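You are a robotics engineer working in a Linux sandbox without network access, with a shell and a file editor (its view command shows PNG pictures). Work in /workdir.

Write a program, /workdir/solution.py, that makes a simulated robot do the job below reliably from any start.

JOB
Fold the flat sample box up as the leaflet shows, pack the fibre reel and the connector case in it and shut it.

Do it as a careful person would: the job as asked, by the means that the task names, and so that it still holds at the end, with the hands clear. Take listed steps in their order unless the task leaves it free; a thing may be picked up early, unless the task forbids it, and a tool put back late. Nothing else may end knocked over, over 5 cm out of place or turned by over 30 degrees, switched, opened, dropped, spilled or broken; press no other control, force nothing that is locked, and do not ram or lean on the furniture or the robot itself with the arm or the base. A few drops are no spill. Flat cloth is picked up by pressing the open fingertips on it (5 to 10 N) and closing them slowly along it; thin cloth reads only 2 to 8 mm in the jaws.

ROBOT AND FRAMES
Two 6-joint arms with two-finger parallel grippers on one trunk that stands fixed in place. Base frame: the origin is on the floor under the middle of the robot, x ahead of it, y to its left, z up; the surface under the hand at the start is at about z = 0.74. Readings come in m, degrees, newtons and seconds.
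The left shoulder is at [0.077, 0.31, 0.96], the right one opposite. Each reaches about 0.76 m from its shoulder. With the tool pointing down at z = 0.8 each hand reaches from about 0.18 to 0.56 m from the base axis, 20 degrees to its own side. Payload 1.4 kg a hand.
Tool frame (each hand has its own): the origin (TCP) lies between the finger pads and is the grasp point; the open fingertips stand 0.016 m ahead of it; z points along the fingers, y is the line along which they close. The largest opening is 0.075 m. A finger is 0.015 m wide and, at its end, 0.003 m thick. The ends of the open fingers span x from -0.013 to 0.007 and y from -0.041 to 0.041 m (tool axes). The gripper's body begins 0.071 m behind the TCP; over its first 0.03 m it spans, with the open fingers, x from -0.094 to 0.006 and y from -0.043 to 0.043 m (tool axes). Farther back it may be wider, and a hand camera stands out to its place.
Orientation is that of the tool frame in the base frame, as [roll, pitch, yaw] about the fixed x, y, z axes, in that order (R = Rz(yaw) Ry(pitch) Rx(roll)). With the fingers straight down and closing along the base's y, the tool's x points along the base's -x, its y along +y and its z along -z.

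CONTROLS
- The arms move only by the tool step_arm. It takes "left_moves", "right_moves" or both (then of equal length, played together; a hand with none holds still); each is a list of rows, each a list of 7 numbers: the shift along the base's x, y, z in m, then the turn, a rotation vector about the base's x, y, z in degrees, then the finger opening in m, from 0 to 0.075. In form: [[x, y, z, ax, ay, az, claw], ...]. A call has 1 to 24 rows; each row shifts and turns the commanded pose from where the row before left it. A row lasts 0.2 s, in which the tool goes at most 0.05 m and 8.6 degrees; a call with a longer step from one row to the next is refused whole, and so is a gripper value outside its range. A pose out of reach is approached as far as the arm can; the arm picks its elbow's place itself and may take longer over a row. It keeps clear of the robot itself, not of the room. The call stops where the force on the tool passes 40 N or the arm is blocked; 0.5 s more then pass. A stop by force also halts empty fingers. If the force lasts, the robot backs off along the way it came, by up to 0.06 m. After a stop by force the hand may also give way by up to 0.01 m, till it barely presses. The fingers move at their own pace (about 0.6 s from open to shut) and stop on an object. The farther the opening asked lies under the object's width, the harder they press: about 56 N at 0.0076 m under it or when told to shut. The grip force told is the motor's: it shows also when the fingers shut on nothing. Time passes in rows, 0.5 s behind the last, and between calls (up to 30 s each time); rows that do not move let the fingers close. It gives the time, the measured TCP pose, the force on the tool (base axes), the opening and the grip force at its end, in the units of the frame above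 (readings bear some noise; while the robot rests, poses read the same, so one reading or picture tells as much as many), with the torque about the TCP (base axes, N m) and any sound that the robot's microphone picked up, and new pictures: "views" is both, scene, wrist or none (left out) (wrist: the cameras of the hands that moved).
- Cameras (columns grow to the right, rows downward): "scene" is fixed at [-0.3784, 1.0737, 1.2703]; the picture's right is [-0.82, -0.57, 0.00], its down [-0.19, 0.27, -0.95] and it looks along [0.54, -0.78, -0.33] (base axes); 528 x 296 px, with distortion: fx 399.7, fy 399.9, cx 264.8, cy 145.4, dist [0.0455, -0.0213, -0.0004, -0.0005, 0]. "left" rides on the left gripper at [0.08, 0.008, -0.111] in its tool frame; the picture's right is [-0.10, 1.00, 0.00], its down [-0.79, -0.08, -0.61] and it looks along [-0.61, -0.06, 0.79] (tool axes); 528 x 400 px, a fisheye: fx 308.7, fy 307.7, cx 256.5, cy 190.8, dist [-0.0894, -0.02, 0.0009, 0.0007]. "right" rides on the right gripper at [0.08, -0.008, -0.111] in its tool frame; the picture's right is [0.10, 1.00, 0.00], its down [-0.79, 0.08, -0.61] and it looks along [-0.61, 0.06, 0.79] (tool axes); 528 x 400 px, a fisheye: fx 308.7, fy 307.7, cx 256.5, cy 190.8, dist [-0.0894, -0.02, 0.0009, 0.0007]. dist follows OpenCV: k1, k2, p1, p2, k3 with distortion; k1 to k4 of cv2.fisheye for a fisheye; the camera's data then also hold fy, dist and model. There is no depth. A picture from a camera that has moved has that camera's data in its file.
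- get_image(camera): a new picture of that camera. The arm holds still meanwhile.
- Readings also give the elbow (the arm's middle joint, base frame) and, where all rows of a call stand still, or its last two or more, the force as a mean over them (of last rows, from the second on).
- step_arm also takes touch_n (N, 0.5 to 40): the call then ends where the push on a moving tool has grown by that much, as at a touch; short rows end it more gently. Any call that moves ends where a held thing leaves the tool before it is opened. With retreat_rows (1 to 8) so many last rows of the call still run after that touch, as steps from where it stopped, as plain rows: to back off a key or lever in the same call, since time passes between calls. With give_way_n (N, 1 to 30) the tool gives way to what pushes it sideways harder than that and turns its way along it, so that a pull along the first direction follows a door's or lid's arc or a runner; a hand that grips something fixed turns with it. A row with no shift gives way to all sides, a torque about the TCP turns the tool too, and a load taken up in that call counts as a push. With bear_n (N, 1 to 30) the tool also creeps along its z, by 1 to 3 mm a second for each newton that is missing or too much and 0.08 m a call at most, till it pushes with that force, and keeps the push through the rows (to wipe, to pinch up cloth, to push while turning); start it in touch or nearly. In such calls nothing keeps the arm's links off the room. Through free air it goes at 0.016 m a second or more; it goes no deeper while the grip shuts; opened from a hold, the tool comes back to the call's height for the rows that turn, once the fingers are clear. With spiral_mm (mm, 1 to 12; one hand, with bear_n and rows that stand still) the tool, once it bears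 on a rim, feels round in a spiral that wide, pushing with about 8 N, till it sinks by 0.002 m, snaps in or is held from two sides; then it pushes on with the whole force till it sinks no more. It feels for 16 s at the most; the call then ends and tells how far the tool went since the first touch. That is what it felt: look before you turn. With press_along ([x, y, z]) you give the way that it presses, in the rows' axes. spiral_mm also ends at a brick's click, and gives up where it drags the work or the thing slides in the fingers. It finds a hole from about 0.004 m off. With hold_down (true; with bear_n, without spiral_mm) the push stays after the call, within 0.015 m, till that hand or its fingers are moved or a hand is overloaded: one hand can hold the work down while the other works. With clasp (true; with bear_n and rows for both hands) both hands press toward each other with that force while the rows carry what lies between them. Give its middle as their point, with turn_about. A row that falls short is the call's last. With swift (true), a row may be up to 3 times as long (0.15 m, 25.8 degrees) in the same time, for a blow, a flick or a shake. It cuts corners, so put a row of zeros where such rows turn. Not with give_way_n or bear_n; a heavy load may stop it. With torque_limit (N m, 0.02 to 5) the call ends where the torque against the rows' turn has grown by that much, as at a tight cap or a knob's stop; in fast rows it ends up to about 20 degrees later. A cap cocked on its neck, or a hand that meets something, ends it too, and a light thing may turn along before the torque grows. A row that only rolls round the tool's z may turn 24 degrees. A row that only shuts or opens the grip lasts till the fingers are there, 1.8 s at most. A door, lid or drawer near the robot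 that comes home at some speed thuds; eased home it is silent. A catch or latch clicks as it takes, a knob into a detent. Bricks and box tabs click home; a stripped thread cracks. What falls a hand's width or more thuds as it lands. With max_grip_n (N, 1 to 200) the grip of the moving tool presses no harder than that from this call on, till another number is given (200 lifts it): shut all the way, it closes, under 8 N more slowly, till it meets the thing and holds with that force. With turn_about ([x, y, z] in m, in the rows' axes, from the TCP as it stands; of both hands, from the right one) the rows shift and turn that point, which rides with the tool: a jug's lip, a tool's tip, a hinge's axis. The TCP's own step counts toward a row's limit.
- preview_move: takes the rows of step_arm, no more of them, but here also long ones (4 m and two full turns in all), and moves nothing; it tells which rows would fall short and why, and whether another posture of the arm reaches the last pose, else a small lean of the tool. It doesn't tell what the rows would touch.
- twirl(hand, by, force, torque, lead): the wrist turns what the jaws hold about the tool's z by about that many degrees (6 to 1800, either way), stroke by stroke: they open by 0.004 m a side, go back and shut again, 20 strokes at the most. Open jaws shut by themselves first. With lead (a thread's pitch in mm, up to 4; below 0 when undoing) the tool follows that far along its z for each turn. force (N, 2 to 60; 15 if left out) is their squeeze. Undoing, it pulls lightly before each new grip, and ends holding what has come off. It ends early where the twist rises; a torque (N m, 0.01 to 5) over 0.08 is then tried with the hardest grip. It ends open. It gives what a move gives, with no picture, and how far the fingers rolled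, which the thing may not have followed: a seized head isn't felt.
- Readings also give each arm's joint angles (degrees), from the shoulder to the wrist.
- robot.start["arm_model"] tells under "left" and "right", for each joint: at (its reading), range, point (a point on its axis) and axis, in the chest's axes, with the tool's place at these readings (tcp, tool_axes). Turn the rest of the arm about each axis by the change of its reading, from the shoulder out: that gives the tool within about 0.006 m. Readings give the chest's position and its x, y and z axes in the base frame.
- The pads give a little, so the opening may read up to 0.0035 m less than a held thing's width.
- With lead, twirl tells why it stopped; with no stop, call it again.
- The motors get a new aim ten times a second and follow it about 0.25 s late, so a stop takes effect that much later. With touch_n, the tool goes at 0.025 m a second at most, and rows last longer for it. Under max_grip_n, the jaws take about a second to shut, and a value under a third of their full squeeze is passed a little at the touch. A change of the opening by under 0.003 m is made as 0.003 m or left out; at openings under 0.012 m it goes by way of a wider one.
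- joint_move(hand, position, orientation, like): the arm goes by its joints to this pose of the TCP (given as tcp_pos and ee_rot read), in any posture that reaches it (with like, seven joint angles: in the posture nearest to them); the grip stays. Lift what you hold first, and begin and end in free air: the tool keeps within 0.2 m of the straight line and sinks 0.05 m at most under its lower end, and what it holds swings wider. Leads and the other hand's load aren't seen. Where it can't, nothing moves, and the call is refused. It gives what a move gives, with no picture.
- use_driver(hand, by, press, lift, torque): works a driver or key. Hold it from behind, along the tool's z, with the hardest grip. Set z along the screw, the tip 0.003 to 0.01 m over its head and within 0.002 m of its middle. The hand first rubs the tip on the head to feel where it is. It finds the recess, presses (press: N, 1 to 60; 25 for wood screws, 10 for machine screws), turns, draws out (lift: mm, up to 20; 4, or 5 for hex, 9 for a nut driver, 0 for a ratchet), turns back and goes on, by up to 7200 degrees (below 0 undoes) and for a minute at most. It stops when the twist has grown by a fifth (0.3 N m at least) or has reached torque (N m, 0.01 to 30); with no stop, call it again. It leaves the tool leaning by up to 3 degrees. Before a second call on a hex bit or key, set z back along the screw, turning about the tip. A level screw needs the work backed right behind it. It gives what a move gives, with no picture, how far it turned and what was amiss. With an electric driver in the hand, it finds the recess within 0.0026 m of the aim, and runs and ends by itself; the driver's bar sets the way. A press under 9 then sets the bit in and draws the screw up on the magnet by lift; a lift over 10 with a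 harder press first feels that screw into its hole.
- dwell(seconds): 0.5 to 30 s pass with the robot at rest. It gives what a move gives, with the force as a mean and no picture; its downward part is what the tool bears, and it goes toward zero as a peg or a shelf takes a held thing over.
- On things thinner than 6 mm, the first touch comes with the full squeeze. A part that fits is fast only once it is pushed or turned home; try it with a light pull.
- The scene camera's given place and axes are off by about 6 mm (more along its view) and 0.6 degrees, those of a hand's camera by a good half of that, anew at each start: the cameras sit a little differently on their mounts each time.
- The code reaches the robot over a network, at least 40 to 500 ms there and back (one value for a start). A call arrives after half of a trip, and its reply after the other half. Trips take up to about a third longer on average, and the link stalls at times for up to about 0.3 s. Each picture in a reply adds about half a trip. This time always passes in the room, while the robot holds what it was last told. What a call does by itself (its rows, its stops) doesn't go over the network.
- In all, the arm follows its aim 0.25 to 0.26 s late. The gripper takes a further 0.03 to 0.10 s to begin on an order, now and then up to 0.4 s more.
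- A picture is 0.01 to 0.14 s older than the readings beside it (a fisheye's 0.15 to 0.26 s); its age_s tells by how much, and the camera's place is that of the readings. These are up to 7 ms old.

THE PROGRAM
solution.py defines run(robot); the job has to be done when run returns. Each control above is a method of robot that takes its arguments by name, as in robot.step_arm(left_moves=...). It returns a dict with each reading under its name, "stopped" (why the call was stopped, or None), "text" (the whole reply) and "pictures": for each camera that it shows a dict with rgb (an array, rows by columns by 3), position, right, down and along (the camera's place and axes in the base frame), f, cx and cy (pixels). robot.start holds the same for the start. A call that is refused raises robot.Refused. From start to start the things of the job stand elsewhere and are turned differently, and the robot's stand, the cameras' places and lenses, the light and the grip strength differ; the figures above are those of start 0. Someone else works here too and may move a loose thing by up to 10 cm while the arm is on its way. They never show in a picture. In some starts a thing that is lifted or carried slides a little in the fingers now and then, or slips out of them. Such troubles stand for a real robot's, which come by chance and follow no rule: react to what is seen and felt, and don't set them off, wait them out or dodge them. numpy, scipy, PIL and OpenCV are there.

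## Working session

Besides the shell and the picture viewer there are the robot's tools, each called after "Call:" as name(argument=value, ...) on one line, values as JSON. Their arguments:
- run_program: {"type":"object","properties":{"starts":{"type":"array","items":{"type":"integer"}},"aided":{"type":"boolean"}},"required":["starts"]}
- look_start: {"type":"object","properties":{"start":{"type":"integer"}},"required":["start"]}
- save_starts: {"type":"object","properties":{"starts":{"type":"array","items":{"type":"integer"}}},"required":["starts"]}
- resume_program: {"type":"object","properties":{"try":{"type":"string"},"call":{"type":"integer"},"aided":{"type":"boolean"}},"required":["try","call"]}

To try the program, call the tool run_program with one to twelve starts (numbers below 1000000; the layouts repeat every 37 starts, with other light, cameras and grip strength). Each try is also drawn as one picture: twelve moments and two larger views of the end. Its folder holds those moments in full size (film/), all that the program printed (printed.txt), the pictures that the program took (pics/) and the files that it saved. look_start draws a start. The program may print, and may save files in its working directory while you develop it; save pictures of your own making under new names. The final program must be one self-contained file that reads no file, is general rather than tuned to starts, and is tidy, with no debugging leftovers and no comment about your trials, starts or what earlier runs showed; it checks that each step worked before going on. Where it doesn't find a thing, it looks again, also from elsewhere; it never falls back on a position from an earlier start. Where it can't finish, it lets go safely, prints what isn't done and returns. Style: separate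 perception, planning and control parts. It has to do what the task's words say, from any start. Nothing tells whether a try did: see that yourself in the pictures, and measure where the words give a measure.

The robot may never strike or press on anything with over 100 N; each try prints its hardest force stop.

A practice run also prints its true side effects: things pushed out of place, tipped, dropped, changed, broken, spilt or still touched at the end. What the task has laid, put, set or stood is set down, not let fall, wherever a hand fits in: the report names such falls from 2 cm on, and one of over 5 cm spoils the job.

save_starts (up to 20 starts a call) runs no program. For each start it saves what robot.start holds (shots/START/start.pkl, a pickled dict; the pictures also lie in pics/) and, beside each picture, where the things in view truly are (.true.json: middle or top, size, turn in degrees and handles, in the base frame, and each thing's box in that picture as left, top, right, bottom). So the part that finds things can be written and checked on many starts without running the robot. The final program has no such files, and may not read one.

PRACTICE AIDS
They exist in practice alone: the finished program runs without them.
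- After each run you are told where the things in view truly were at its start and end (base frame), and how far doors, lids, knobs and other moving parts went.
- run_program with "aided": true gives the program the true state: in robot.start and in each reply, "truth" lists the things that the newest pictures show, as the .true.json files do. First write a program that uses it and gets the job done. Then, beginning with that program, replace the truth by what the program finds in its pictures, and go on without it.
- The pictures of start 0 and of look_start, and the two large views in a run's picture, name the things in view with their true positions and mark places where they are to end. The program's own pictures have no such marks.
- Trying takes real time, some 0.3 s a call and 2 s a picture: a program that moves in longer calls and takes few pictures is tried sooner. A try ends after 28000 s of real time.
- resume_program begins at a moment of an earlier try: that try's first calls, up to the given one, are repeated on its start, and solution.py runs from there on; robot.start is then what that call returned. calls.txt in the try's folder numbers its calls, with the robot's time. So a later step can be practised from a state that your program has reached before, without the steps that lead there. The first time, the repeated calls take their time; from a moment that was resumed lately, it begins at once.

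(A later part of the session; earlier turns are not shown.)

```bash
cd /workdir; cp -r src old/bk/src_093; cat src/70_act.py
```

```text
# ---------------------------------------------------------------------------
# Control: the moves of the job
# ---------------------------------------------------------------------------

class Worker:
    """Carries out what the planner has chosen."""

    def __init__(self, rig, planner):
        self.rig, self.planner = rig, planner
        self.hold = self.busy = None

    def go(self, hand, goal):
        """Through free air to a goal. The other hand makes way if it has to, and takes up its hold again."""
        rig, hold = self.rig, self.hold
        end = rig.joints(hand, goal.pose)
        width = rig.servos[hand].width if goal.width is None else goal.width
        for attempt in range(3):
            way, lack = self.planner.route(hand, end, width)
            if (attempt or lack > (0.015 if self.hold else 0.006)) and self.retire(other(hand)):
                way, lack = self.planner.route(hand, end, width)
            if lack < 0.025 and rig.play({hand: rig.swing(hand, way, width)}):
                rig.servos[hand].learn()
                if hold:
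                    with self.staying(hand):
                        self.press(hold)
                return
        raise Trouble(f"the {hand} hand has no free way")

    @contextmanager
    def staying(self, hand):
        """Meanwhile this hand does not make way."""
        before, self.busy = self.busy, hand
        try:
            yield
        finally:
            self.busy = before

    def rests(self, hand):
        return norm(self.rig.aim(hand)[:3, 3] - rest_pose(hand)[:3, 3]) < 0.02

    def retire(self, hand):
        """Send a hand to its place of rest; tells whether it went."""
        if hand == self.busy or self.rests(hand):
            return False
        if self.hold and self.hold.hand == hand:
            self.let_go()
        free = not (self.busy or self.hold)
        for _ in range(3):
            if not self.rests(hand):
                way, lack = self.planner.route(hand, self.rig.joints(hand, rest_pose(hand)), self.rig.servos[hand].width)
                with self.staying(hand):
                    if lack > 0.012 and free and self.retire(other(hand)):
                        continue
                self.rig.play({hand: self.rig.swing(hand, way, self.rig.servos[hand].width)})
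        return True

    def make_way(self, option, poses=(), slack=0.0):
        """Send the other hand off if it stands where an option is to be carried out, or where the box is to go."""
        reach, beside = self.planner.reach(option.hand, option.keys()), self.planner.parked(other(option.hand))
        gaps = [self.planner.box.at(pose).gap(beside.balls) - 0.02 for pose in poses]
        if min(gaps + [1 if reach.balls is None else reach.leeway_to(beside)]) < 0.012 - slack:
            self.retire(other(option.hand))

    def press(self, hold):
        if hold is self.hold:
            return
        self.let_go()
        self.make_way(hold)
        self.go(hold.hand, hold.goal(0.04 if hold.sprung.any() else 0.06, sprung=1))
        self.rig.move(hold.hand, hold.goal(0.008, sprung=1), hold.goal(sprung=1), hold.goal(), hold.pressing())
        self.hold = hold

    def let_go(self):
        if self.hold:
            hold, self.hold = self.hold, None
            hold.spot = np.r_[apply(self.rig.tool(hold.hand), hold.corner)[:2], hold.spot[2]]
            if hold.sprung.any():
                self.rig.move(hold.hand, hold.goal(), hold.goal(0.003, sprung=1), step=0.004)
                self.rig.move(hold.hand, hold.goal(0.04, sprung=1), step=0.012)
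            else:
                self.rig.move(hold.hand, hold.goal(), hold.goal(self.headroom(hold.hand, hold.goal().pose, 0.065)), step=0.012)

    def follow(self, hand, goals, met=0.7, **options):
        """One goal a row, while the holding hand meets a share of the force."""
        tracks = {hand: goals}
        if self.hold:
            tracks[self.hold.hand] = [self.hold.pressing(met * goal.wrench[:3]) for goal in goals]
        return self.both(tracks, **options)

    def both(self, tracks, **options):
        """One goal a row for each hand."""
        return self.rig.play({hand: [(self.rig.joints(hand, goal.pose), goal.width, goal.wrench) for goal in track]
                              for hand, track in tracks.items()}, **options)

    def drive(self, stroke, rest, start, end, stride, tolerance=2.5):
        """Push a panel that rests at one angle to another, a stride at a time; the push grows while the panel
        lags. Returns the angle that it reached."""
        rig, hand, reached, share, drift = self.rig, stroke.hand, start, stroke.FIRST, 0.0
        plane = stroke.crease[:3, :3:2]
        for _ in range(int((end - start) / stride) + 4):
            aim = min(reached + stride, end)
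            rows = int(np.radians(aim - reached) * stroke.length / 0.005) + 2
            inward = np.clip(stroke.STEER * drift, -2, 3)
            self.follow(hand, [stroke.pushing(angle, share * crease_strain(angle, rest)).plus(-inward * plane @ stroke.axes(angle)[0])
                               for angle in np.linspace(reached, aim, rows + 1)[1:]])
            reached, miss = stroke.progress(rig.tool(hand), aim)
            drift = (stroke.tip_of(rig.tool(hand)) - stroke.tip_of(stroke.pushing(reached).pose)) @ stroke.axes(reached)[0]
            self.note("drive", aim, reached, 1000 * drift, 10 * share)
            if reached > end - tolerance or miss > 0.016:
                break
            lag = norm(stroke.pushing(aim).pose[:3, 3] - stroke.pushing(reached).pose[:3, 3]) * np.sign(aim - reached)
            onward = plane @ stroke.axes(reached)[1]
            missing = 0.7 * lag * stiffness(hand, rig.servos[hand].q, onward)
            share = np.clip(share + np.clip(missing / stroke.moment * stroke.length, -0.3, 0.35), 0.3, 2.1)
        return reached

    def relax(self, stroke, rest, reached):
        """Go back along a stroke, so that the panel springs back gently."""
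        rest = max(rest, springs_back(reached))
        back = rest - 0.008 / np.radians(stroke.length)
        rows = int(np.radians(reached - back) * stroke.length / 0.007) + 3
        self.follow(stroke.hand, [stroke.pushing(angle, 0.7 * crease_strain(angle, rest))
                                  for angle in np.linspace(reached, back, rows + 1)[1:]])

    def headroom(self, hand, pose, height):
        """How much of a height a hand can rise from a pose, within its reach and clear of the other arm."""
        beside, width = self.planner.parked(other(hand)), self.rig.servos[hand].width
        joints = [self.rig.model(hand).joints(frame(share * height * UP) @ pose) for share in np.linspace(0, 1, 6)]
        leeways = [self.planner.standing(hand, q, width).leeway_to(beside) if joint_room(q) > 0.5 else -1 for q in joints]
        return height * np.cumprod(np.array(leeways[1:]) > min(0.004, max(leeways[0], -0.02) - 0.001)).mean()

    def rise(self, hand, height=0.06):
        """Go straight up, as far as there is room."""
        pose = self.rig.aim(hand)
        self.rig.move(hand, Goal(frame(self.headroom(hand, pose, height) * UP) @ pose), step=0.012)

    def above(self, goal, height):
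        return Goal(frame(height * UP) @ goal.pose, goal.width)

    def drag(self, *drags, poses=()):
        """Press with one hand or both, and slide what lies under the fingers."""
        self.let_go()
        self.make_way(drags[0], poses)
        for drag, staying in zip(drags, (None, drags[0].hand)):
            with self.staying(staying):
                self.press(drag)
            self.hold = None
        rows = int(max(norm(np.diff(drag.path, axis=0), axis=1).sum() for drag in drags) / 0.006) + 2
        self.both({drag.hand: [drag.sliding(share) for share in np.r_[np.linspace(0, 1, rows), 1, 1]] for drag in drags})
        for self.hold in drags:
            self.let_go()

    def carry(self, carry):
        """Take the box by a wall and lead it along some poses. Returns the pose at which it was let go."""
        rig, hand, first, last = self.rig, carry.hand, carry.poses[0], carry.poses[-1]
        self.let_go()
        self.make_way(carry, carry.poses)
        self.go(hand, carry.goal(first, 0.05, carry.opening))
        for height in (0.031, 0):
            rig.move(hand, carry.goal(first, height, carry.opening))
            rig.settle(hand)
        thickness, reached = rig.grasp(hand, 20), first
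        self.note("wall", 10000 * thickness)
        if thickness > 0.001:
            if rig.move(hand, *[carry.goal(pose, 0.003) for pose in carry.poses], carry.goal(last), degrees=2.5, carrying=True):
                rig.settle(hand, 0.002, 1)
            reached = min(carry.poses, key=lambda pose: norm(to_vector(inv(carry.goal(pose).pose) @ rig.tool(hand))))
        rig.grip(hand, Carry.OPENING)
        self.rise(hand, 0.055)
        return reached

    def prise(self, stroke):
        """Lift a flat panel by its edge. Returns the angle that it reached.

        The tips land beside the edge and push toward it while they are slowly relieved. So only the
        wrist yields, and they are still on the table when they meet the edge."""
        rig, hand, grip = self.rig, stroke.hand, stroke.GRIP
        beside = stroke.tip(0) - (0.007, 0)
        self.go(hand, stroke.goal(beside + (-0.003, 0.05)))
        rig.move(hand, stroke.goal(beside + (-0.001, 0.011)))
        rig.settle(hand, 0.003)
        rig.move(hand, stroke.goal(beside), stroke.goal(beside - (0, 0.001), (0, -4)), step=0.003)
        landed = stroke.tip_of(rig.tool(hand))
        self.follow(hand, [stroke.goal(beside - (0, 0.001), (share * grip, -4)) for share in (0.4, 0.7, 1)]
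                    + [stroke.goal(beside + (0, 0.0006 * row - 0.001), (grip, 0.6 * row - 4)) for row in range(6)], 0.4)
        shift = np.array([stroke.tip_of(rig.tool(hand))[0], landed[1] + 0.001]) - stroke.tip(0)
        self.note("land", 1000 * (landed - stroke.tip(0)), 1000 * (stroke.tip_of(rig.tool(hand)) - stroke.tip(0)))
        best, level = 0, shift * (1, 0)
        for angles in np.array_split(np.r_[0.3, 0.8, 1.5, np.linspace(2.5, stroke.TOP, 17)], 3):
            self.follow(hand, [stroke.goal(level + stroke.tip(angle), stroke.force(angle, grip, 0.82 * min(1, angle / 13)))
                               for angle in angles], 0.4)
            x, z = stroke.tip_of(rig.tool(hand)) - shift - stroke.offset()
            self.note("prise", angles[-1], np.degrees(np.arctan2(z, -x)), 1000 * (np.hypot(x, z) - stroke.length))
            if abs(np.hypot(x, z) - stroke.length) > 0.015:
                break
            best = np.degrees(np.arctan2(z, -x))
        rest = springs_back(best)
        self.follow(hand, [stroke.goal(level + stroke.tip(angle), stroke.force(angle, grip * share, 0.6 * share))
                           for angle, share in zip(np.linspace(angles[-1], rest, 11)[1:], np.linspace(0.9, 0.3, 10))], 0.4)
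        rig.move(hand, stroke.goal(level + stroke.tip(rest) + (-0.006, 0.001)),
                 stroke.goal(level + stroke.tip(rest) + (-0.018, 0.025)))
        return best

    def lift(self, stroke):
        """Get the fingers under the lid's edge and bend the lid so far that it stays well off the table."""
        rig, hand = self.rig, stroke.hand
        self.go(hand, stroke.goal(stroke.low(-0.025) + (0, 0.05)))
        rig.move(hand, stroke.goal(stroke.low(-0.016) + (0, 0.011)), stroke.goal(stroke.low(0.007) + (0, 0.009)))
        rig.settle(hand, 0.003)
        rig.move(hand, stroke.goal(stroke.low() + (0, 0.001)), stroke.anchored(), step=0.004)
        self.relax(stroke, 0, self.drive(stroke, 0, stroke.start(), stroke.TOP, 20))
        clear = np.maximum(stroke.tip_of(rig.aim(hand)) - (0.022, 0), (-1, stroke.low()[1] + 0.008))
        rig.move(hand, stroke.goal(clear), stroke.goal(clear + (-0.008, 0.035)))

    def pinch(self, stroke, hold):
        """Take a panel by its edge and turn it up. While the jaws shut, the hand rises ahead of them."""
        rig, hand = self.rig, stroke.hand
        self.make_way(stroke)
        self.go(hand, self.above(stroke.fork(stroke.SHORT), 0.04))
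        rig.settle(hand, 0.005, 1)
        rig.move(hand, stroke.fork(stroke.SHORT), stroke.fork())
        rig.settle(hand)
        self.note("under")
        rig.move(hand, stroke.forked(stroke.start, 0.002, 0.004), step=0.004, max_grip_n=25)
        self.note("propped")
        goals = [stroke.forked(angle) for angle in np.linspace(stroke.start, stroke.aligned, 9)]
        widths = [goal.width if goal.width > 0.013 else 0.0 for goal in goals]
        self.follow(hand, [Goal(goal.pose, width) for goal, width in zip(goals + 3 * goals[-1:], widths[:1] + widths + [0, 0])])
        thickness = rig.width(hand)
        self.note("pinch", 10000 * thickness)
        if thickness > 0.001:
            self.let_go()
            with self.staying(hand):
                self.make_way(stroke, slack=0.012)
            rig.move(hand, stroke.turned(0), step=0.005, degrees=2)
            if hold:
                with self.staying(hand):
                    self.press(hold)
            rig.move(hand, *[stroke.turned(share) for share in np.linspace(0, 1, 6)], degrees=4)
            self.note("pinch", 10000 * rig.width(hand))
            rig.move(hand, *[stroke.turned(share) for share in np.linspace(1, 0.3, 5)], degrees=5)
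        rig.grip(hand, 0.03)
        rig.move(hand, Goal(rig.aim(hand) @ frame((0, 0, -0.04))), step=0.012)

    def note(self, *what):
        pass

    def sweep(self, stroke, start, end, seconds):
        """Lay a panel that stands ajar over to the angle `end`."""
        rig, hand = self.rig, stroke.hand
        low = -CARD / 2 + stroke.ahead((0, -1)) + 0.003
        under = np.maximum(stroke.tip(start - 3), (-1, low))
        self.go(hand, stroke.goal((under[0] - 0.016, stroke.length + 0.025)))
        rig.move(hand, stroke.goal(under - (0.013, 0)))
        rig.settle(hand)
        rig.move(hand, stroke.goal(under), step=0.004)
        self.crease(stroke, start, start - 3, end, 17, seconds)
        self.rise(hand, 0.045)

    def crease(self, stroke, rest, start, end, stride, seconds):
        """Bend a panel to the angle `end`, keep it there a while and let it spring back."""
        reached = self.drive(stroke, rest, start, end, stride)
        if seconds:
            self.rig.robot.dwell(seconds=seconds)
        self.relax(stroke, rest, reached)

    def tuck(self, stroke, start, end, seconds):
        """Lead an ear from its angle round to the angle `end`."""
        rig, hand = self.rig, stroke.hand
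        self.go(hand, self.above(stroke.ready(start), 0.055))
        rig.move(hand, stroke.ready(start), stroke.pushing(start - 14, 0))
        rig.settle(hand)
        self.crease(stroke, start, start - 14, end, 45, seconds)
        self.rise(hand, 0.055)

    def roll(self, stroke, box):
        """Raise the front wall, roll the inner wall over the ears and squeeze it home. Returns how many clicks were heard."""
        rig, hand, start = self.rig, stroke.hand, box.angle("front") + 0.5 * box.angle("rim")
        ready = stroke.pushing(start, 0)
        ready.pose = frame(-0.014 * stroke.crease[:3, 0]) @ ready.pose
        self.go(hand, self.above(ready, 0.05))
        rig.move(hand, ready)
        rig.settle(hand)
        rig.move(hand, stroke.pushing(start, 0), step=0.005)
        reached = self.drive(stroke, start, start, 95, 32, 8)
        reached = self.drive(stroke, start, reached, 185, 24, 5)
        self.follow(hand, [stroke.pushing(angle) for angle in np.r_[np.arange(reached, 208, 4), 208]], max_grip_n=15)
        rig.clicks = 0
        for attempt in range(4):
            if attempt % 2 == 0 and not rig.clicks:
                self.squeeze_home(stroke)
            rig.move(hand, stroke.astride(0.014, 0.016, (0, 3)), stroke.astride(0.014, 0.016), step=0.004)
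            self.follow(hand, [stroke.seating(0)] * 5 + [stroke.seating(tilt) for tilt in np.linspace(0, stroke.SEAT, 8)]
                        + [stroke.seating(stroke.SEAT)] * 2, max_grip_n=22 + 4 * attempt)
            self.note("roll", 1000 * stroke.tip_of(rig.tool(hand)), 10000 * rig.width(hand))
            if rig.clicks > 1 or rig.clicks and attempt > 1:
                break
            rig.move(hand, stroke.astride(0.014, 0.02, tilt=stroke.SEAT), stroke.astride(0.014, 0.018))
        rig.move(hand, stroke.astride(0.016, 0.026, tilt=stroke.SEAT), stroke.astride(0.03, 0.026),
                 stroke.astride(0.07, 0.026))
        self.note("roll")
        return rig.clicks

    def squeeze_home(self, stroke):
        """Go down to the floor astride the half-rolled wall and squeeze its edge over the slots."""
        rig, hand = self.rig, stroke.hand
        for press in (12, 15, 18):
            top = max(stroke.tip_of(rig.tool(hand))[1], 0.003)
            self.follow(hand, [stroke.astride(0.003 + (top - 0.003) * (1 - share), 0.029 + 0.2 * (top - 0.003) * (1 - share),
                                              (1.5, 5 * (1 - share) - press)) for share in np.r_[np.linspace(0, 1, 8), 1]])
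            self.note("roll", 1000 * stroke.tip_of(rig.tool(hand)), 10000 * rig.width(hand))
            if stroke.tip_of(rig.tool(hand))[1] < 0.007:
                break
        self.follow(hand, [stroke.astride(0.002, 0.029, (1, -press)) for press in (8, 4, 1, 0)])
        self.follow(hand, [Goal(stroke.astride(0.003, width).pose, 0.0) for width in (0.024, 0.019, 0.014, *[0.01] * 5)],
                    max_grip_n=30)
        self.note("roll", 1000 * stroke.tip_of(rig.tool(hand)), 10000 * rig.width(hand))

    def raise_back(self, stroke):
        """Bring the fingertips to the lid's hinge and push the back wall upright."""
        rig, hand = self.rig, stroke.hand
        self.go(hand, Goal(frame(0.04 * UP - 0.02 * stroke.crease[:3, 0]) @ stroke.ready().pose, 0.0))
        rig.move(hand, stroke.ready())
        rig.settle(hand, 0.003)
        if stroke.low:
            rig.move(hand, stroke.lifting(stroke.rest), step=0.005)
            self.follow(hand, [stroke.lifting(angle) for angle in np.r_[np.arange(stroke.rest, stroke.roomy, 3), stroke.roomy]])
            self.note("close", 1000 * (stroke.tip_of(rig.tool(hand)) - stroke.tip_of(rig.aim(hand))))
            self.follow(hand, [stroke.sliding(radius) for radius in np.linspace(LID - stroke.depth, stroke.NEAR, 15)])
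            for drag in (1.2, 2, 3):
                short = stroke.tip_of(rig.tool(hand)) - stroke.tip_of(rig.aim(hand))
                self.note("close", 1000 * short)
                if short @ stroke.axes(stroke.roomy)[0] < 0.005:
                    break
                self.follow(hand, [stroke.sliding(stroke.NEAR, drag)] * 3)
        else:
            rig.move(hand, stroke.pushing(stroke.start, 0), step=0.005)
        return self.drive(stroke, stroke.box.angle("back") - 12, stroke.start, 91, 15)

    def release_back(self, stroke):
        """Let the back wall spring back gently."""
        self.follow(stroke.hand, [stroke.pushing(angle, share) for angle, share in
                                  zip(np.linspace(90, 50, 8), np.linspace(0.7, 0, 8))])
        away = Goal(frame(-0.025 * stroke.crease[:3, 0]) @ stroke.pushing(50).pose)
        self.rig.move(stroke.hand, away, Goal(frame(0.04 * UP - 0.04 * stroke.crease[:3, 0]) @ away.pose))

    def shut(self, stroke, horn, hold, flap):
        """Push the lid over the box, lead its flap in with the other hand and press it home."""
        rig, hand, forward = self.rig, stroke.hand, stroke.crease[:3, 0]
        lid = stroke.start
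        if lid < stroke.WAITING:
            self.press(hold)
        touch = stroke.pushing(lid, 0)
        back = -stroke.crease[:3, :3:2] @ stroke.axes(max(lid, 90))[1]
        self.go(hand, Goal(frame(0.03 * UP + 0.04 * back) @ touch.pose, 0.0))
        rig.move(hand, Goal(frame(0.012 * back) @ touch.pose))
        rig.settle(hand)
        rig.move(hand, touch, step=0.004)
        if lid < stroke.WAITING:
            self.drive(stroke, lid, lid, stroke.WAITING - 1, 22)
            lid = stroke.WAITING
            self.follow(hand, [stroke.pushing(lid, 0.85)] * 2)
        stages, anchor = horn.stages(lid, flap), stroke.tip_of(rig.tool(hand)) - (0, WALL)
        if self.hold:
            self.hold = None
            rig.move(horn.hand, hold.goal(), hold.goal(0.004), step=0.004)
        else:
            self.go(horn.hand, horn.leading(stages[0], (0.04, 0.005)))
        rig.move(horn.hand, horn.leading(stages[0], (0.01, -0.005)), horn.leading(stages[0]), step=0.005)
        rig.settle(horn.hand)
        self.lead_flap(stroke, horn, stages, anchor)
        rig.move(horn.hand, *[Goal(frame(shift) @ rig.aim(horn.hand)) for shift in (0.022 * forward, 0.045 * forward + 0.05 * UP)],
                 step=0.005)
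        rig.move(hand, stroke.bearing(181, (3, -15)), step=0.003)
        rig.robot.dwell(seconds=4)
        rig.move(hand, stroke.bearing(181, (0, 0)), self.above(stroke.bearing(181, (0, 0)), 0.012), step=0.003)
        self.rise(hand, 0.05)

    def lead_flap(self, stroke, horn, stages, anchor):
        """Both hands go through the stages together. The hand on the lid tells how far the box has slid."""
        rig, lead, slid = self.rig, np.zeros(2), np.zeros(2)
        for before, stage in zip(stages, stages[1:]):
            for _ in range(3):
                rows = np.linspace(before, stage, 7)[[1, 2, 3, 4, 5, 6, 6]]
                self.both({stroke.hand: [stroke.bearing(row[0], row[1:3]) for row in rows],
                           horn.hand: [horn.leading(row, slid + lead) for row in rows]})
                x, z = stroke.tip_of(rig.tool(stroke.hand)) - (0, WALL)
                slid[0] = np.clip(x - np.sqrt(max(anchor @ anchor - z * z, 0)), -0.012, 0.012)
                miss = horn.tip_of(rig.tool(horn.hand)) - stage[3:5] - slid
                lead = np.clip(lead - (0.5, 0.6) * np.where(miss < 0, 0.5 * miss, miss), -0.02, 0.015)
                self.note("close", stage[0], 1000 * slid[0], 1000 * miss)
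                before = stage
                if miss[0] < 0.005 or not 159 < stage[0] < 165:
                    break

    def transfer(self, move):
        """From above an item, take it, carry it and set it down; tells whether it stayed in the fingers."""
        rig, hand, item = self.rig, move.hand, move.item

        def carried_to(*goals, **pace):
            return (abs(rig.width(hand) - item.size[1]) < 0.005 and rig.move(hand, *goals, carrying=True, **pace)
                    and abs(rig.width(hand) - item.size[1]) < 0.005)

        rig.move(hand, move.goal(item.pose, OPEN, 0.03))
        rig.settle(hand)
        rig.move(hand, move.goal(item.pose, OPEN))
        rig.settle(hand)
        rig.grasp(hand, 20)
        self.note("grasp", 1000 * rig.width(hand))
        held = carried_to(*[move.goal(pose, 0) for pose in move.way], step=0.012, degrees=4)
        if held:
            rig.settle(hand)
            held = carried_to(move.goal(move.target, 0, 0.008))
        if held:
            rig.settle(hand)
            rig.move(hand, move.goal(move.target, 0, -0.001), step=0.003)
            rig.grip(hand, min(OPEN, move.loose))
            item.pose = move.target
        else:
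            self.set_down(hand)
            item.pose = on_table(*rig.tool(hand)[:2, 3], heading(item.pose))
        self.rise(hand, 0.06)
        return held

    def set_down(self, hand):
        """Open a hand; an item that it holds is first lowered until it stands."""
        rig, pose = self.rig, self.rig.aim(hand)
        if rig.servos[hand].width == 0 and rig.width(hand) > 0.018:
            rig.move(hand, Goal(frame(min(0, TABLE_Z + 0.021 - pose[2, 3]) * UP) @ pose), step=0.005)
        rig.grip(hand, min(OPEN, rig.width(hand) + 0.012))

    def withdraw(self):
        """Let go of everything and bring both hands to rest."""
        self.let_go()
        for hand in sorted(HANDS, key=lambda hand: -self.rig.tool(hand)[2, 3]):
            if not self.rests(hand):
                self.set_down(hand)
                self.rise(hand)
        for hand in 2 * HANDS:
            self.retire(hand)
```

```bash
cd /workdir; cat src/50_ctl.py; cat dev/brief.sh; cat dev/e4.py
```

```text
# ---------------------------------------------------------------------------
# Control
# ---------------------------------------------------------------------------

def read_pose(reading, hand):
    rotation = Rotation.from_euler("xyz", reading[hand + "_ee_rot"], degrees=True).as_matrix()
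    return frame(reading[hand + "_tcp_pos"], rotation)


def after_row(pose, row):
    """The commanded pose after a row of step_arm."""
    return frame(pose[:3, 3] + row[:3], Rotation.from_rotvec(row[3:6], degrees=True).as_matrix() @ pose[:3, :3])


class Goal:
    """A tool pose with the finger opening and the force that the tool is to exert there.

    The force is given in base axes; it acts at the point `at` of the tool frame.
    `box` is how the box will be by then, where the move itself shifts it.
    """

    def __init__(self, pose, width=None, force=(0, 0, 0), at=(0, 0, TIP), box=None):
        self.pose, self.width, self.box = pose, width, box
        self.force, self.at = np.asarray(force, float), at
        self.wrench = np.concatenate([self.force, cross(pose[:3, :3] @ at, self.force)])

    def plus(self, force):
        return Goal(self.pose, self.width, self.force + force, self.at, self.box)


class Servo:
    """One soft arm. Its command leads the aim by what friction and the wanted force take."""

    def __init__(self, hand, reading):
        self.hand = hand
        self.command = read_pose(reading, hand)
        self.width = min(reading[hand + "_width"], OPEN)
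        self.wrench = np.zeros(6)
        self.band = np.radians([[0, -0.1, -0.25, 0, 0, 0], [0] * 6]).T
        self.doubt = np.tile(np.diag(np.radians([0.25, 0.12]) ** 2), (6, 1, 1))
        self.drag = np.zeros(6)
        self.play = np.zeros(6)
        self.aim = self.learnt_at = inverse(hand, self.command)
        self.update(reading)

    def update(self, reading):
        q = np.radians(np.delete(reading[self.hand + "_joint angles"], 2))
        finer = inverse(self.hand, read_pose(reading, self.hand))
        if finer is not None and abs(finer - q).max() < 0.004:
            q = (q + finer) / 2
        commanded = inverse(self.hand, self.command)
        if commanded is not None:
            self.strain = commanded - q
            self.play = GEAR_PLAY * np.tanh(2 * np.degrees(self.strain))
        self.q = q - self.play

    def restart(self, reading):
        """After a stop, go on from where the arm is."""
        self.command = read_pose(reading, self.hand)
        self.update(reading)
        self.aim, self.drag, self.wrench = self.q, np.zeros(6), np.zeros(6)

    def row(self, q, width, wrench):
        """The row that aims the joints at q."""
        half = friction_band(q) + GEAR_PLAY + self.band[:, 1]
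        self.drag = np.clip(self.drag + 10 * (q - self.aim) / half, -1, 1)
        self.aim, self.width, self.wrench = q, width, wrench
        lead = self.band[:, 0] + self.drag * half
        motors = q + lead + strain_for(self.hand, q, wrench)[0]
        target = forward(self.hand, np.clip(motors, *(JOINT_RANGES + (0.01, -0.01)).T))
        shift = target[:3, 3] - self.command[:3, 3]
        swing = np.degrees(rotation_vector(target @ inv(self.command)))
        self.command = target
        return np.r_[shift, swing, np.clip(width, 0, OPEN)]

    def learn(self):
        """After a move through free air: what the dragged joints miss is missing in their lead.
        A Kalman filter keeps the middle and the extra width of each joint's friction band."""
        change = min(norm((self.aim - self.learnt_at)[1:4]), 0.5) / np.sin(self.aim[2] - 0.2) ** 2
        self.doubt[:, 0, 0] += (np.array([0.003, 0.008, 0.01, 0.006, 0.003, 0.003]) * change) ** 2 + 0.0005 ** 2
        self.learnt_at = self.aim
        for j in np.flatnonzero(abs(self.drag) > 0.99):
            sides = np.array([1, np.sign(self.drag[j])])
            gain = self.doubt[j] @ sides / (sides @ self.doubt[j] @ sides + np.radians(0.22) ** 2)
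            self.band[j] += gain * np.clip(self.aim[j] - self.q[j], -0.025, 0.025)
            self.doubt[j] -= np.outer(gain, sides @ self.doubt[j])


class Rig:
    """Both arms, driven by true tool poses in the base frame."""

    def __init__(self, robot):
        self.robot, self.reading = robot, robot.start
        self.servos = {hand: Servo(hand, robot.start) for hand in HANDS}
        self.calibration = Calibration()
        self.clicks = 0
        self.first_pictures = {name: Picture(data) for name, data in robot.start["pictures"].items()}
        for hand in HANDS:
            picture = self.first_pictures[hand]
            picture.hand, picture.joints = hand, self.servos[hand].q
            self.calibration.mounts[hand] = find_camera_mount([picture], inv(read_pose(robot.start, hand)) @ picture.told)

    def model(self, hand):
        return self.calibration.models[hand]

    def tool(self, hand):
        """Where the tool is."""
        return self.model(hand).tool(self.servos[hand].q)

    def aim(self, hand):
        """Where the tool was last sent."""
        return self.model(hand).tool(self.servos[hand].aim)

    def width(self, hand):
        return self.reading[hand + "_width"]

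    def joints(self, hand, pose):
        q = self.model(hand).joints(pose)
        if joint_room(q) < 0:
            raise Trouble(f"the {hand} hand cannot reach {pose[:3, 3].round(3)}")
        return q

    def play(self, tracks, carrying=False, **options):
        """Play lists of (joint angles, opening, wrench), one list a hand, side by side; tells whether all went well.
        Unless something is being carried, it does not matter if the fingers lose their hold on the way."""
        rows, sources = {hand: [] for hand in tracks}, []
        commands = {hand: self.servos[hand].command for hand in tracks}
        for i in range(max(len(track) for track in tracks.values())):
            steps = {hand: self.servos[hand].row(*track[min(i, len(track) - 1)]) for hand, track in tracks.items()}
            parts = int(max(max(norm(s[:3]) / 0.048, norm(s[3:6]) / 8.3) for s in steps.values())) + 1
            sources += [i] * parts
            for hand, step in steps.items():
                rows[hand] += [[float(v) for v in (*step[:6] / parts, step[6])]] * parts
        for part in np.array_split(range(len(sources)), -(-len(sources) // 24)):
            try:
                self.reading = self.robot.step_arm(
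                    **{hand + "_moves": [moves[i] for i in part] for hand, moves in rows.items()}, **options)
            except self.robot.Refused as refusal:
                for hand, command in commands.items():
                    self.servos[hand].restart(self.reading)
                    self.servos[hand].command = reduce(after_row, rows[hand][:part[0]], command)
                raise Trouble(f"a move was refused ({refusal})")
            self.clicks += str(self.reading.get("heard")).count("click")
            upset = self.reading["stopped"] or "out of reach" in self.reading["text"]
            if upset:
                break
        for hand, servo in self.servos.items():
            (servo.restart if upset and hand in tracks else servo.update)(self.reading)
        lost = re.search(r"row (\d+).*held thing left", str(self.reading["stopped"]))
        if lost and not carrying:
            done = sources[part[0] + min(int(lost[1]), len(part)) - 1]
            return self.play({hand: track[min(done, len(track) - 1):] + track[-1:] for hand, track in tracks.items()}, True, **options)
        return not upset

    def line(self, hand, goals, step=0.008, degrees=3):
        """Track through goals on straight lines from the present aim; it eases out and rests."""
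        servo = self.servos[hand]
        poses, widths, wrenches, marks = [self.aim(hand)], [servo.width], [servo.wrench], [0.0]
        for goal in goals:
            goal = goal if isinstance(goal, Goal) else Goal(goal)
            marks.append(marks[-1] + max(norm(goal.pose[:3, 3] - poses[-1][:3, 3]) / step,
                                         np.degrees(norm(rotation_vector(goal.pose @ inv(poses[-1])))) / degrees,
                                         norm(goal.wrench[:3] - wrenches[-1][:3]) / 4, 0.3))
            poses.append(goal.pose)
            widths.append(widths[-1] if goal.width is None else goal.width)
            wrenches.append(goal.wrench)
        speeds = np.r_[0.5, np.ones(max(0, int(marks[-1] - 0.5))), 0.6, 0.25]
        track = []
        for at in np.interp(np.cumsum(speeds) * marks[-1] / speeds.sum(), marks, range(len(marks))):
            i = min(int(at), len(marks) - 2)
            t = at - i
            track.append((self.joints(hand, blend(poses[i], poses[i + 1], t)),
                          widths[i] + t * (widths[i + 1] - widths[i]),
                          wrenches[i] + t * (wrenches[i + 1] - wrenches[i])))
        return track + track[-1:]

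    def swing(self, hand, way, width):
        """Track through joint angles, for long ways through free air."""
        way = np.array([self.servos[hand].aim, *way])
        marks = np.cumsum([0, *(np.degrees(abs(np.diff(way, axis=0)) / (4, 3.5, 5, 6, 6, 7.5)).max(1) + 0.01)])
        speeds = np.r_[0.35, 0.7, np.ones(max(0, int(marks[-1] - 1.5))), 0.7, 0.4, 0.15, 0]
        at = marks[-1] * np.cumsum(speeds) / speeds.sum()
        joints = np.array([np.interp(at, marks, angles) for angles in way.T]).T
        return [(q, width, np.zeros(6)) for q in joints]

    def move(self, hand, *goals, step=0.008, degrees=3, **options):
        return self.play({hand: self.line(hand, goals, step, degrees)}, **options)

    def grip(self, hand, width, rows=4, **options):
        servo = self.servos[hand]
        return self.play({hand: [(servo.aim, width, servo.wrench)] * rows}, **options)

    def grasp(self, hand, force):
        """Shut the fingers with a force; returns the opening at which they stop."""
        self.grip(hand, 0.0, rows=7, max_grip_n=force)
        return self.width(hand)

    def settle(self, hand, tolerance=0.002, tries=2):
        """In free air, nudge the joints that lie farthest off until the fingertips are where they were sent."""
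        servo = self.servos[hand]
        servo.learn()
        for _ in range(tries):
            error = servo.aim - servo.q
            motion = jacobian(hand, servo.q)
            misses = (motion[:3] + np.cross(motion[3:].T, TIP * self.tool(hand)[:3, 2]).T) * error
            if norm(misses.sum(1)) < tolerance:
                break
            choices = np.array(list(product((0, 1), repeat=6)))
            scatter = (norm(motion[:3], axis=0) * np.radians(0.15)) ** 2
            left = norm((1 - choices) @ misses.T, axis=1) ** 2 + choices @ scatter
            chosen = choices[left.argmin()] > 0
            if not chosen.any():
                break
            same = chosen & (servo.drag * np.sign(error) > 0.99)
            servo.band[same, 0] += 0.4 * error[same]
            servo.drag = np.where(chosen, np.sign(error), 0.6 * servo.drag)
            self.grip(hand, servo.width, rows=2)
            servo.learn()

    def hull(self, hand):
        return self.model(hand).hull(self.servos[hand].q, self.width(hand))

    def camera(self, hand, q):
        return self.model(hand).tool(q) @ self.calibration.mounts[hand]

    def look_from_afar(self):
        """A new picture from the fixed camera."""
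        return Picture(self.robot.get_image(camera="scene")["pictures"]["scene"])

    def look(self, hand):
        """A new picture from a hand's camera, placed by the calibration."""
        picture = Picture(self.robot.get_image(camera=hand)["pictures"][hand])
        picture.hand, picture.joints = hand, self.servos[hand].q
        picture.pose = self.camera(hand, picture.joints)
        picture.hide(self.hull(other(hand)))
        return picture


#!/bin/bash
# brief.sh run from to : compact log
sed -n "/== $2 /,/CK ${3:-99} /p" /workdir/runs/$1/full.txt | grep -v '^\s*$' | grep -v '^CK' | tr '\n' ' ' | sed 's/ *| */|/g; s/== /\n== /g; s/ None//g; s/  */ /g'; echo
"""full job in dev with the real tracker; compares with the truth and saves the observations"""
import sys; sys.path.insert(0,'/workdir/dev')
from h import *
import h as H, sol
from dj import TN,tfolds,tpose,titem,fmt,note,state,WATCH
OBS=[];MODE={};CUR={}
SH={k:SHORT[v] for k,v in TN.items()}
def raw(p): return dict(rgb=p.rgb,pose=p.pose,hand=p.hand,focal=p.focal,centre=p.centre,data=p.data,hidden=np.packbits(p.hidden))
def install():
    oi=Tracker.__init__
    def init(s,before,expected,worked,rocked): CUR.update(before=(before.pose,before.folds),prior=(expected.pose,expected.folds),worked=list(worked),rocked=rocked,pics=[],fresh=set());oi(s,before,expected,worked,rocked)
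    Tracker.__init__=init
    of=Tracker.fit
    def fit(s,p): CUR['pics'].append(raw(p));CUR['fresh']|=set(H.SPY.fresh);return of(s,p)
    Tracker.fit=fit
    oo=Lookout.observe
    def observe(s,folds=(),name=None,**k):
        try: return oo(s,folds,name,**k)
        finally:
          if CUR.get('pics') and 'flat sample box' in H.SPY.truth:
            snap('scene') if MODE.get('scene') else 0
            F=CUR['fresh']|set(H.SPY.fresh);b=s.planner.box;t=Box(s.off@tpose(),tfolds())
            OBS.append(dict(CUR,n=H.SPY.n,name=name or next(iter(folds),None),true=(t.pose,t.folds),fresh=F,packed={k:v.pose for k,v in s.planner.packed.items()}));CUR.clear()
            e=1000*(b.pose-t.pose)[:2,3];ey=np.degrees(wrap(heading(b.pose)-heading(t.pose)))
            o=[f"{SH[n]}={t.angle(n):.0f}"+(f"{b.angle(n)-t.angle(n):+.0f}" if abs(b.angle(n)-t.angle(n))>2.5 else '') for n in CREASES if 'flat sample box '+TN[n] in F and (abs(t.angle(n))>2.5 or abs(b.angle(n))>4)]
            print(f'\n[{H.SPY.n}]',*o,t.pose[:2,3].round(3),f'{np.degrees(heading(t.pose)):.0f} err {e[0]:.0f},{e[1]:.0f},{ey:.1f}',end=' ',flush=True)
    Lookout.observe=observe
    old=Lookout.survey
    def survey(s):
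        s.off=IDENTITY
        if 'flat sample box' not in H.SPY.truth: return old(s)
        old(s);T0=tpose();s.off=s.rig.calibration.place@inv(T0);r=s.planner.room
        print('off',(1000*(s.rig.calibration.place-T0)[:2,3]).round(1),round(np.degrees(heading(s.off)),1),'edge',r.edge[0,3].round(3),'leaf',r.leaflet[:2,3].round(3),round(np.degrees(heading(r.leaflet))))
    Lookout.survey=survey
install()
def watch_for(f):
    n=getattr(f,'args',[None])[0] if getattr(f,'args',None) else None
    WATCH[:]=[n] if n in PANELS else {'roll_front':['front','rim','inner'],'raise_back':['back','lid'],'shut':['back','lid','flap'],'fold_side':SIDES}.get(getattr(f,'__name__',''),['lid'])
class Tee:
    def __init__(s): s.f=open('full.txt','w');s.o=sys.stdout
    def write(s,t): s.f.write(t);s.f.flush()
    def flush(s): pass
def go(robot,upto=99,verbose=False):
    out=sys.stdout
    if not verbose: sys.stdout=Tee()
    spy,job,label=begin(robot);t0=time.time();c0=time.process_time();brief=[];spy.maxbad=25
    try:
        if job is None: job=Job(spy);spy.rig=job.rig;label='-1'
        for i,(n,f) in enumerate(job.steps()):
            if i<=int(label): continue
            if i>upto: break
            print(f'\n== {i} {n}');watch_for(f);assert job.attempt(n,f),'GAVE UP';print();job.lookout.pictures=job.lookout.pictures*(i==0);ck(job,str(i));brief=[f'{i}:{spy.n}']
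        if upto>=15: job.worker.withdraw();spy.dwell(seconds=25);snap('scene');state('final')
    except BaseException: traceback.print_exc(limit=-3,file=sys.stdout);brief.append(traceback.format_exc(limit=-1)[-160:])
    finally:
        sys.stdout=out;pickle.dump(OBS,open('obs.pkl','wb'))
        print(*brief,f'bad {spy.nbad} real {time.time()-t0:.0f} cpu {time.process_time()-c0:.0f}')
        if 'flat sample box' in spy.truth: state('end')
        for e in spy.log: e[3].pop('pictures',0)
        finish()
```

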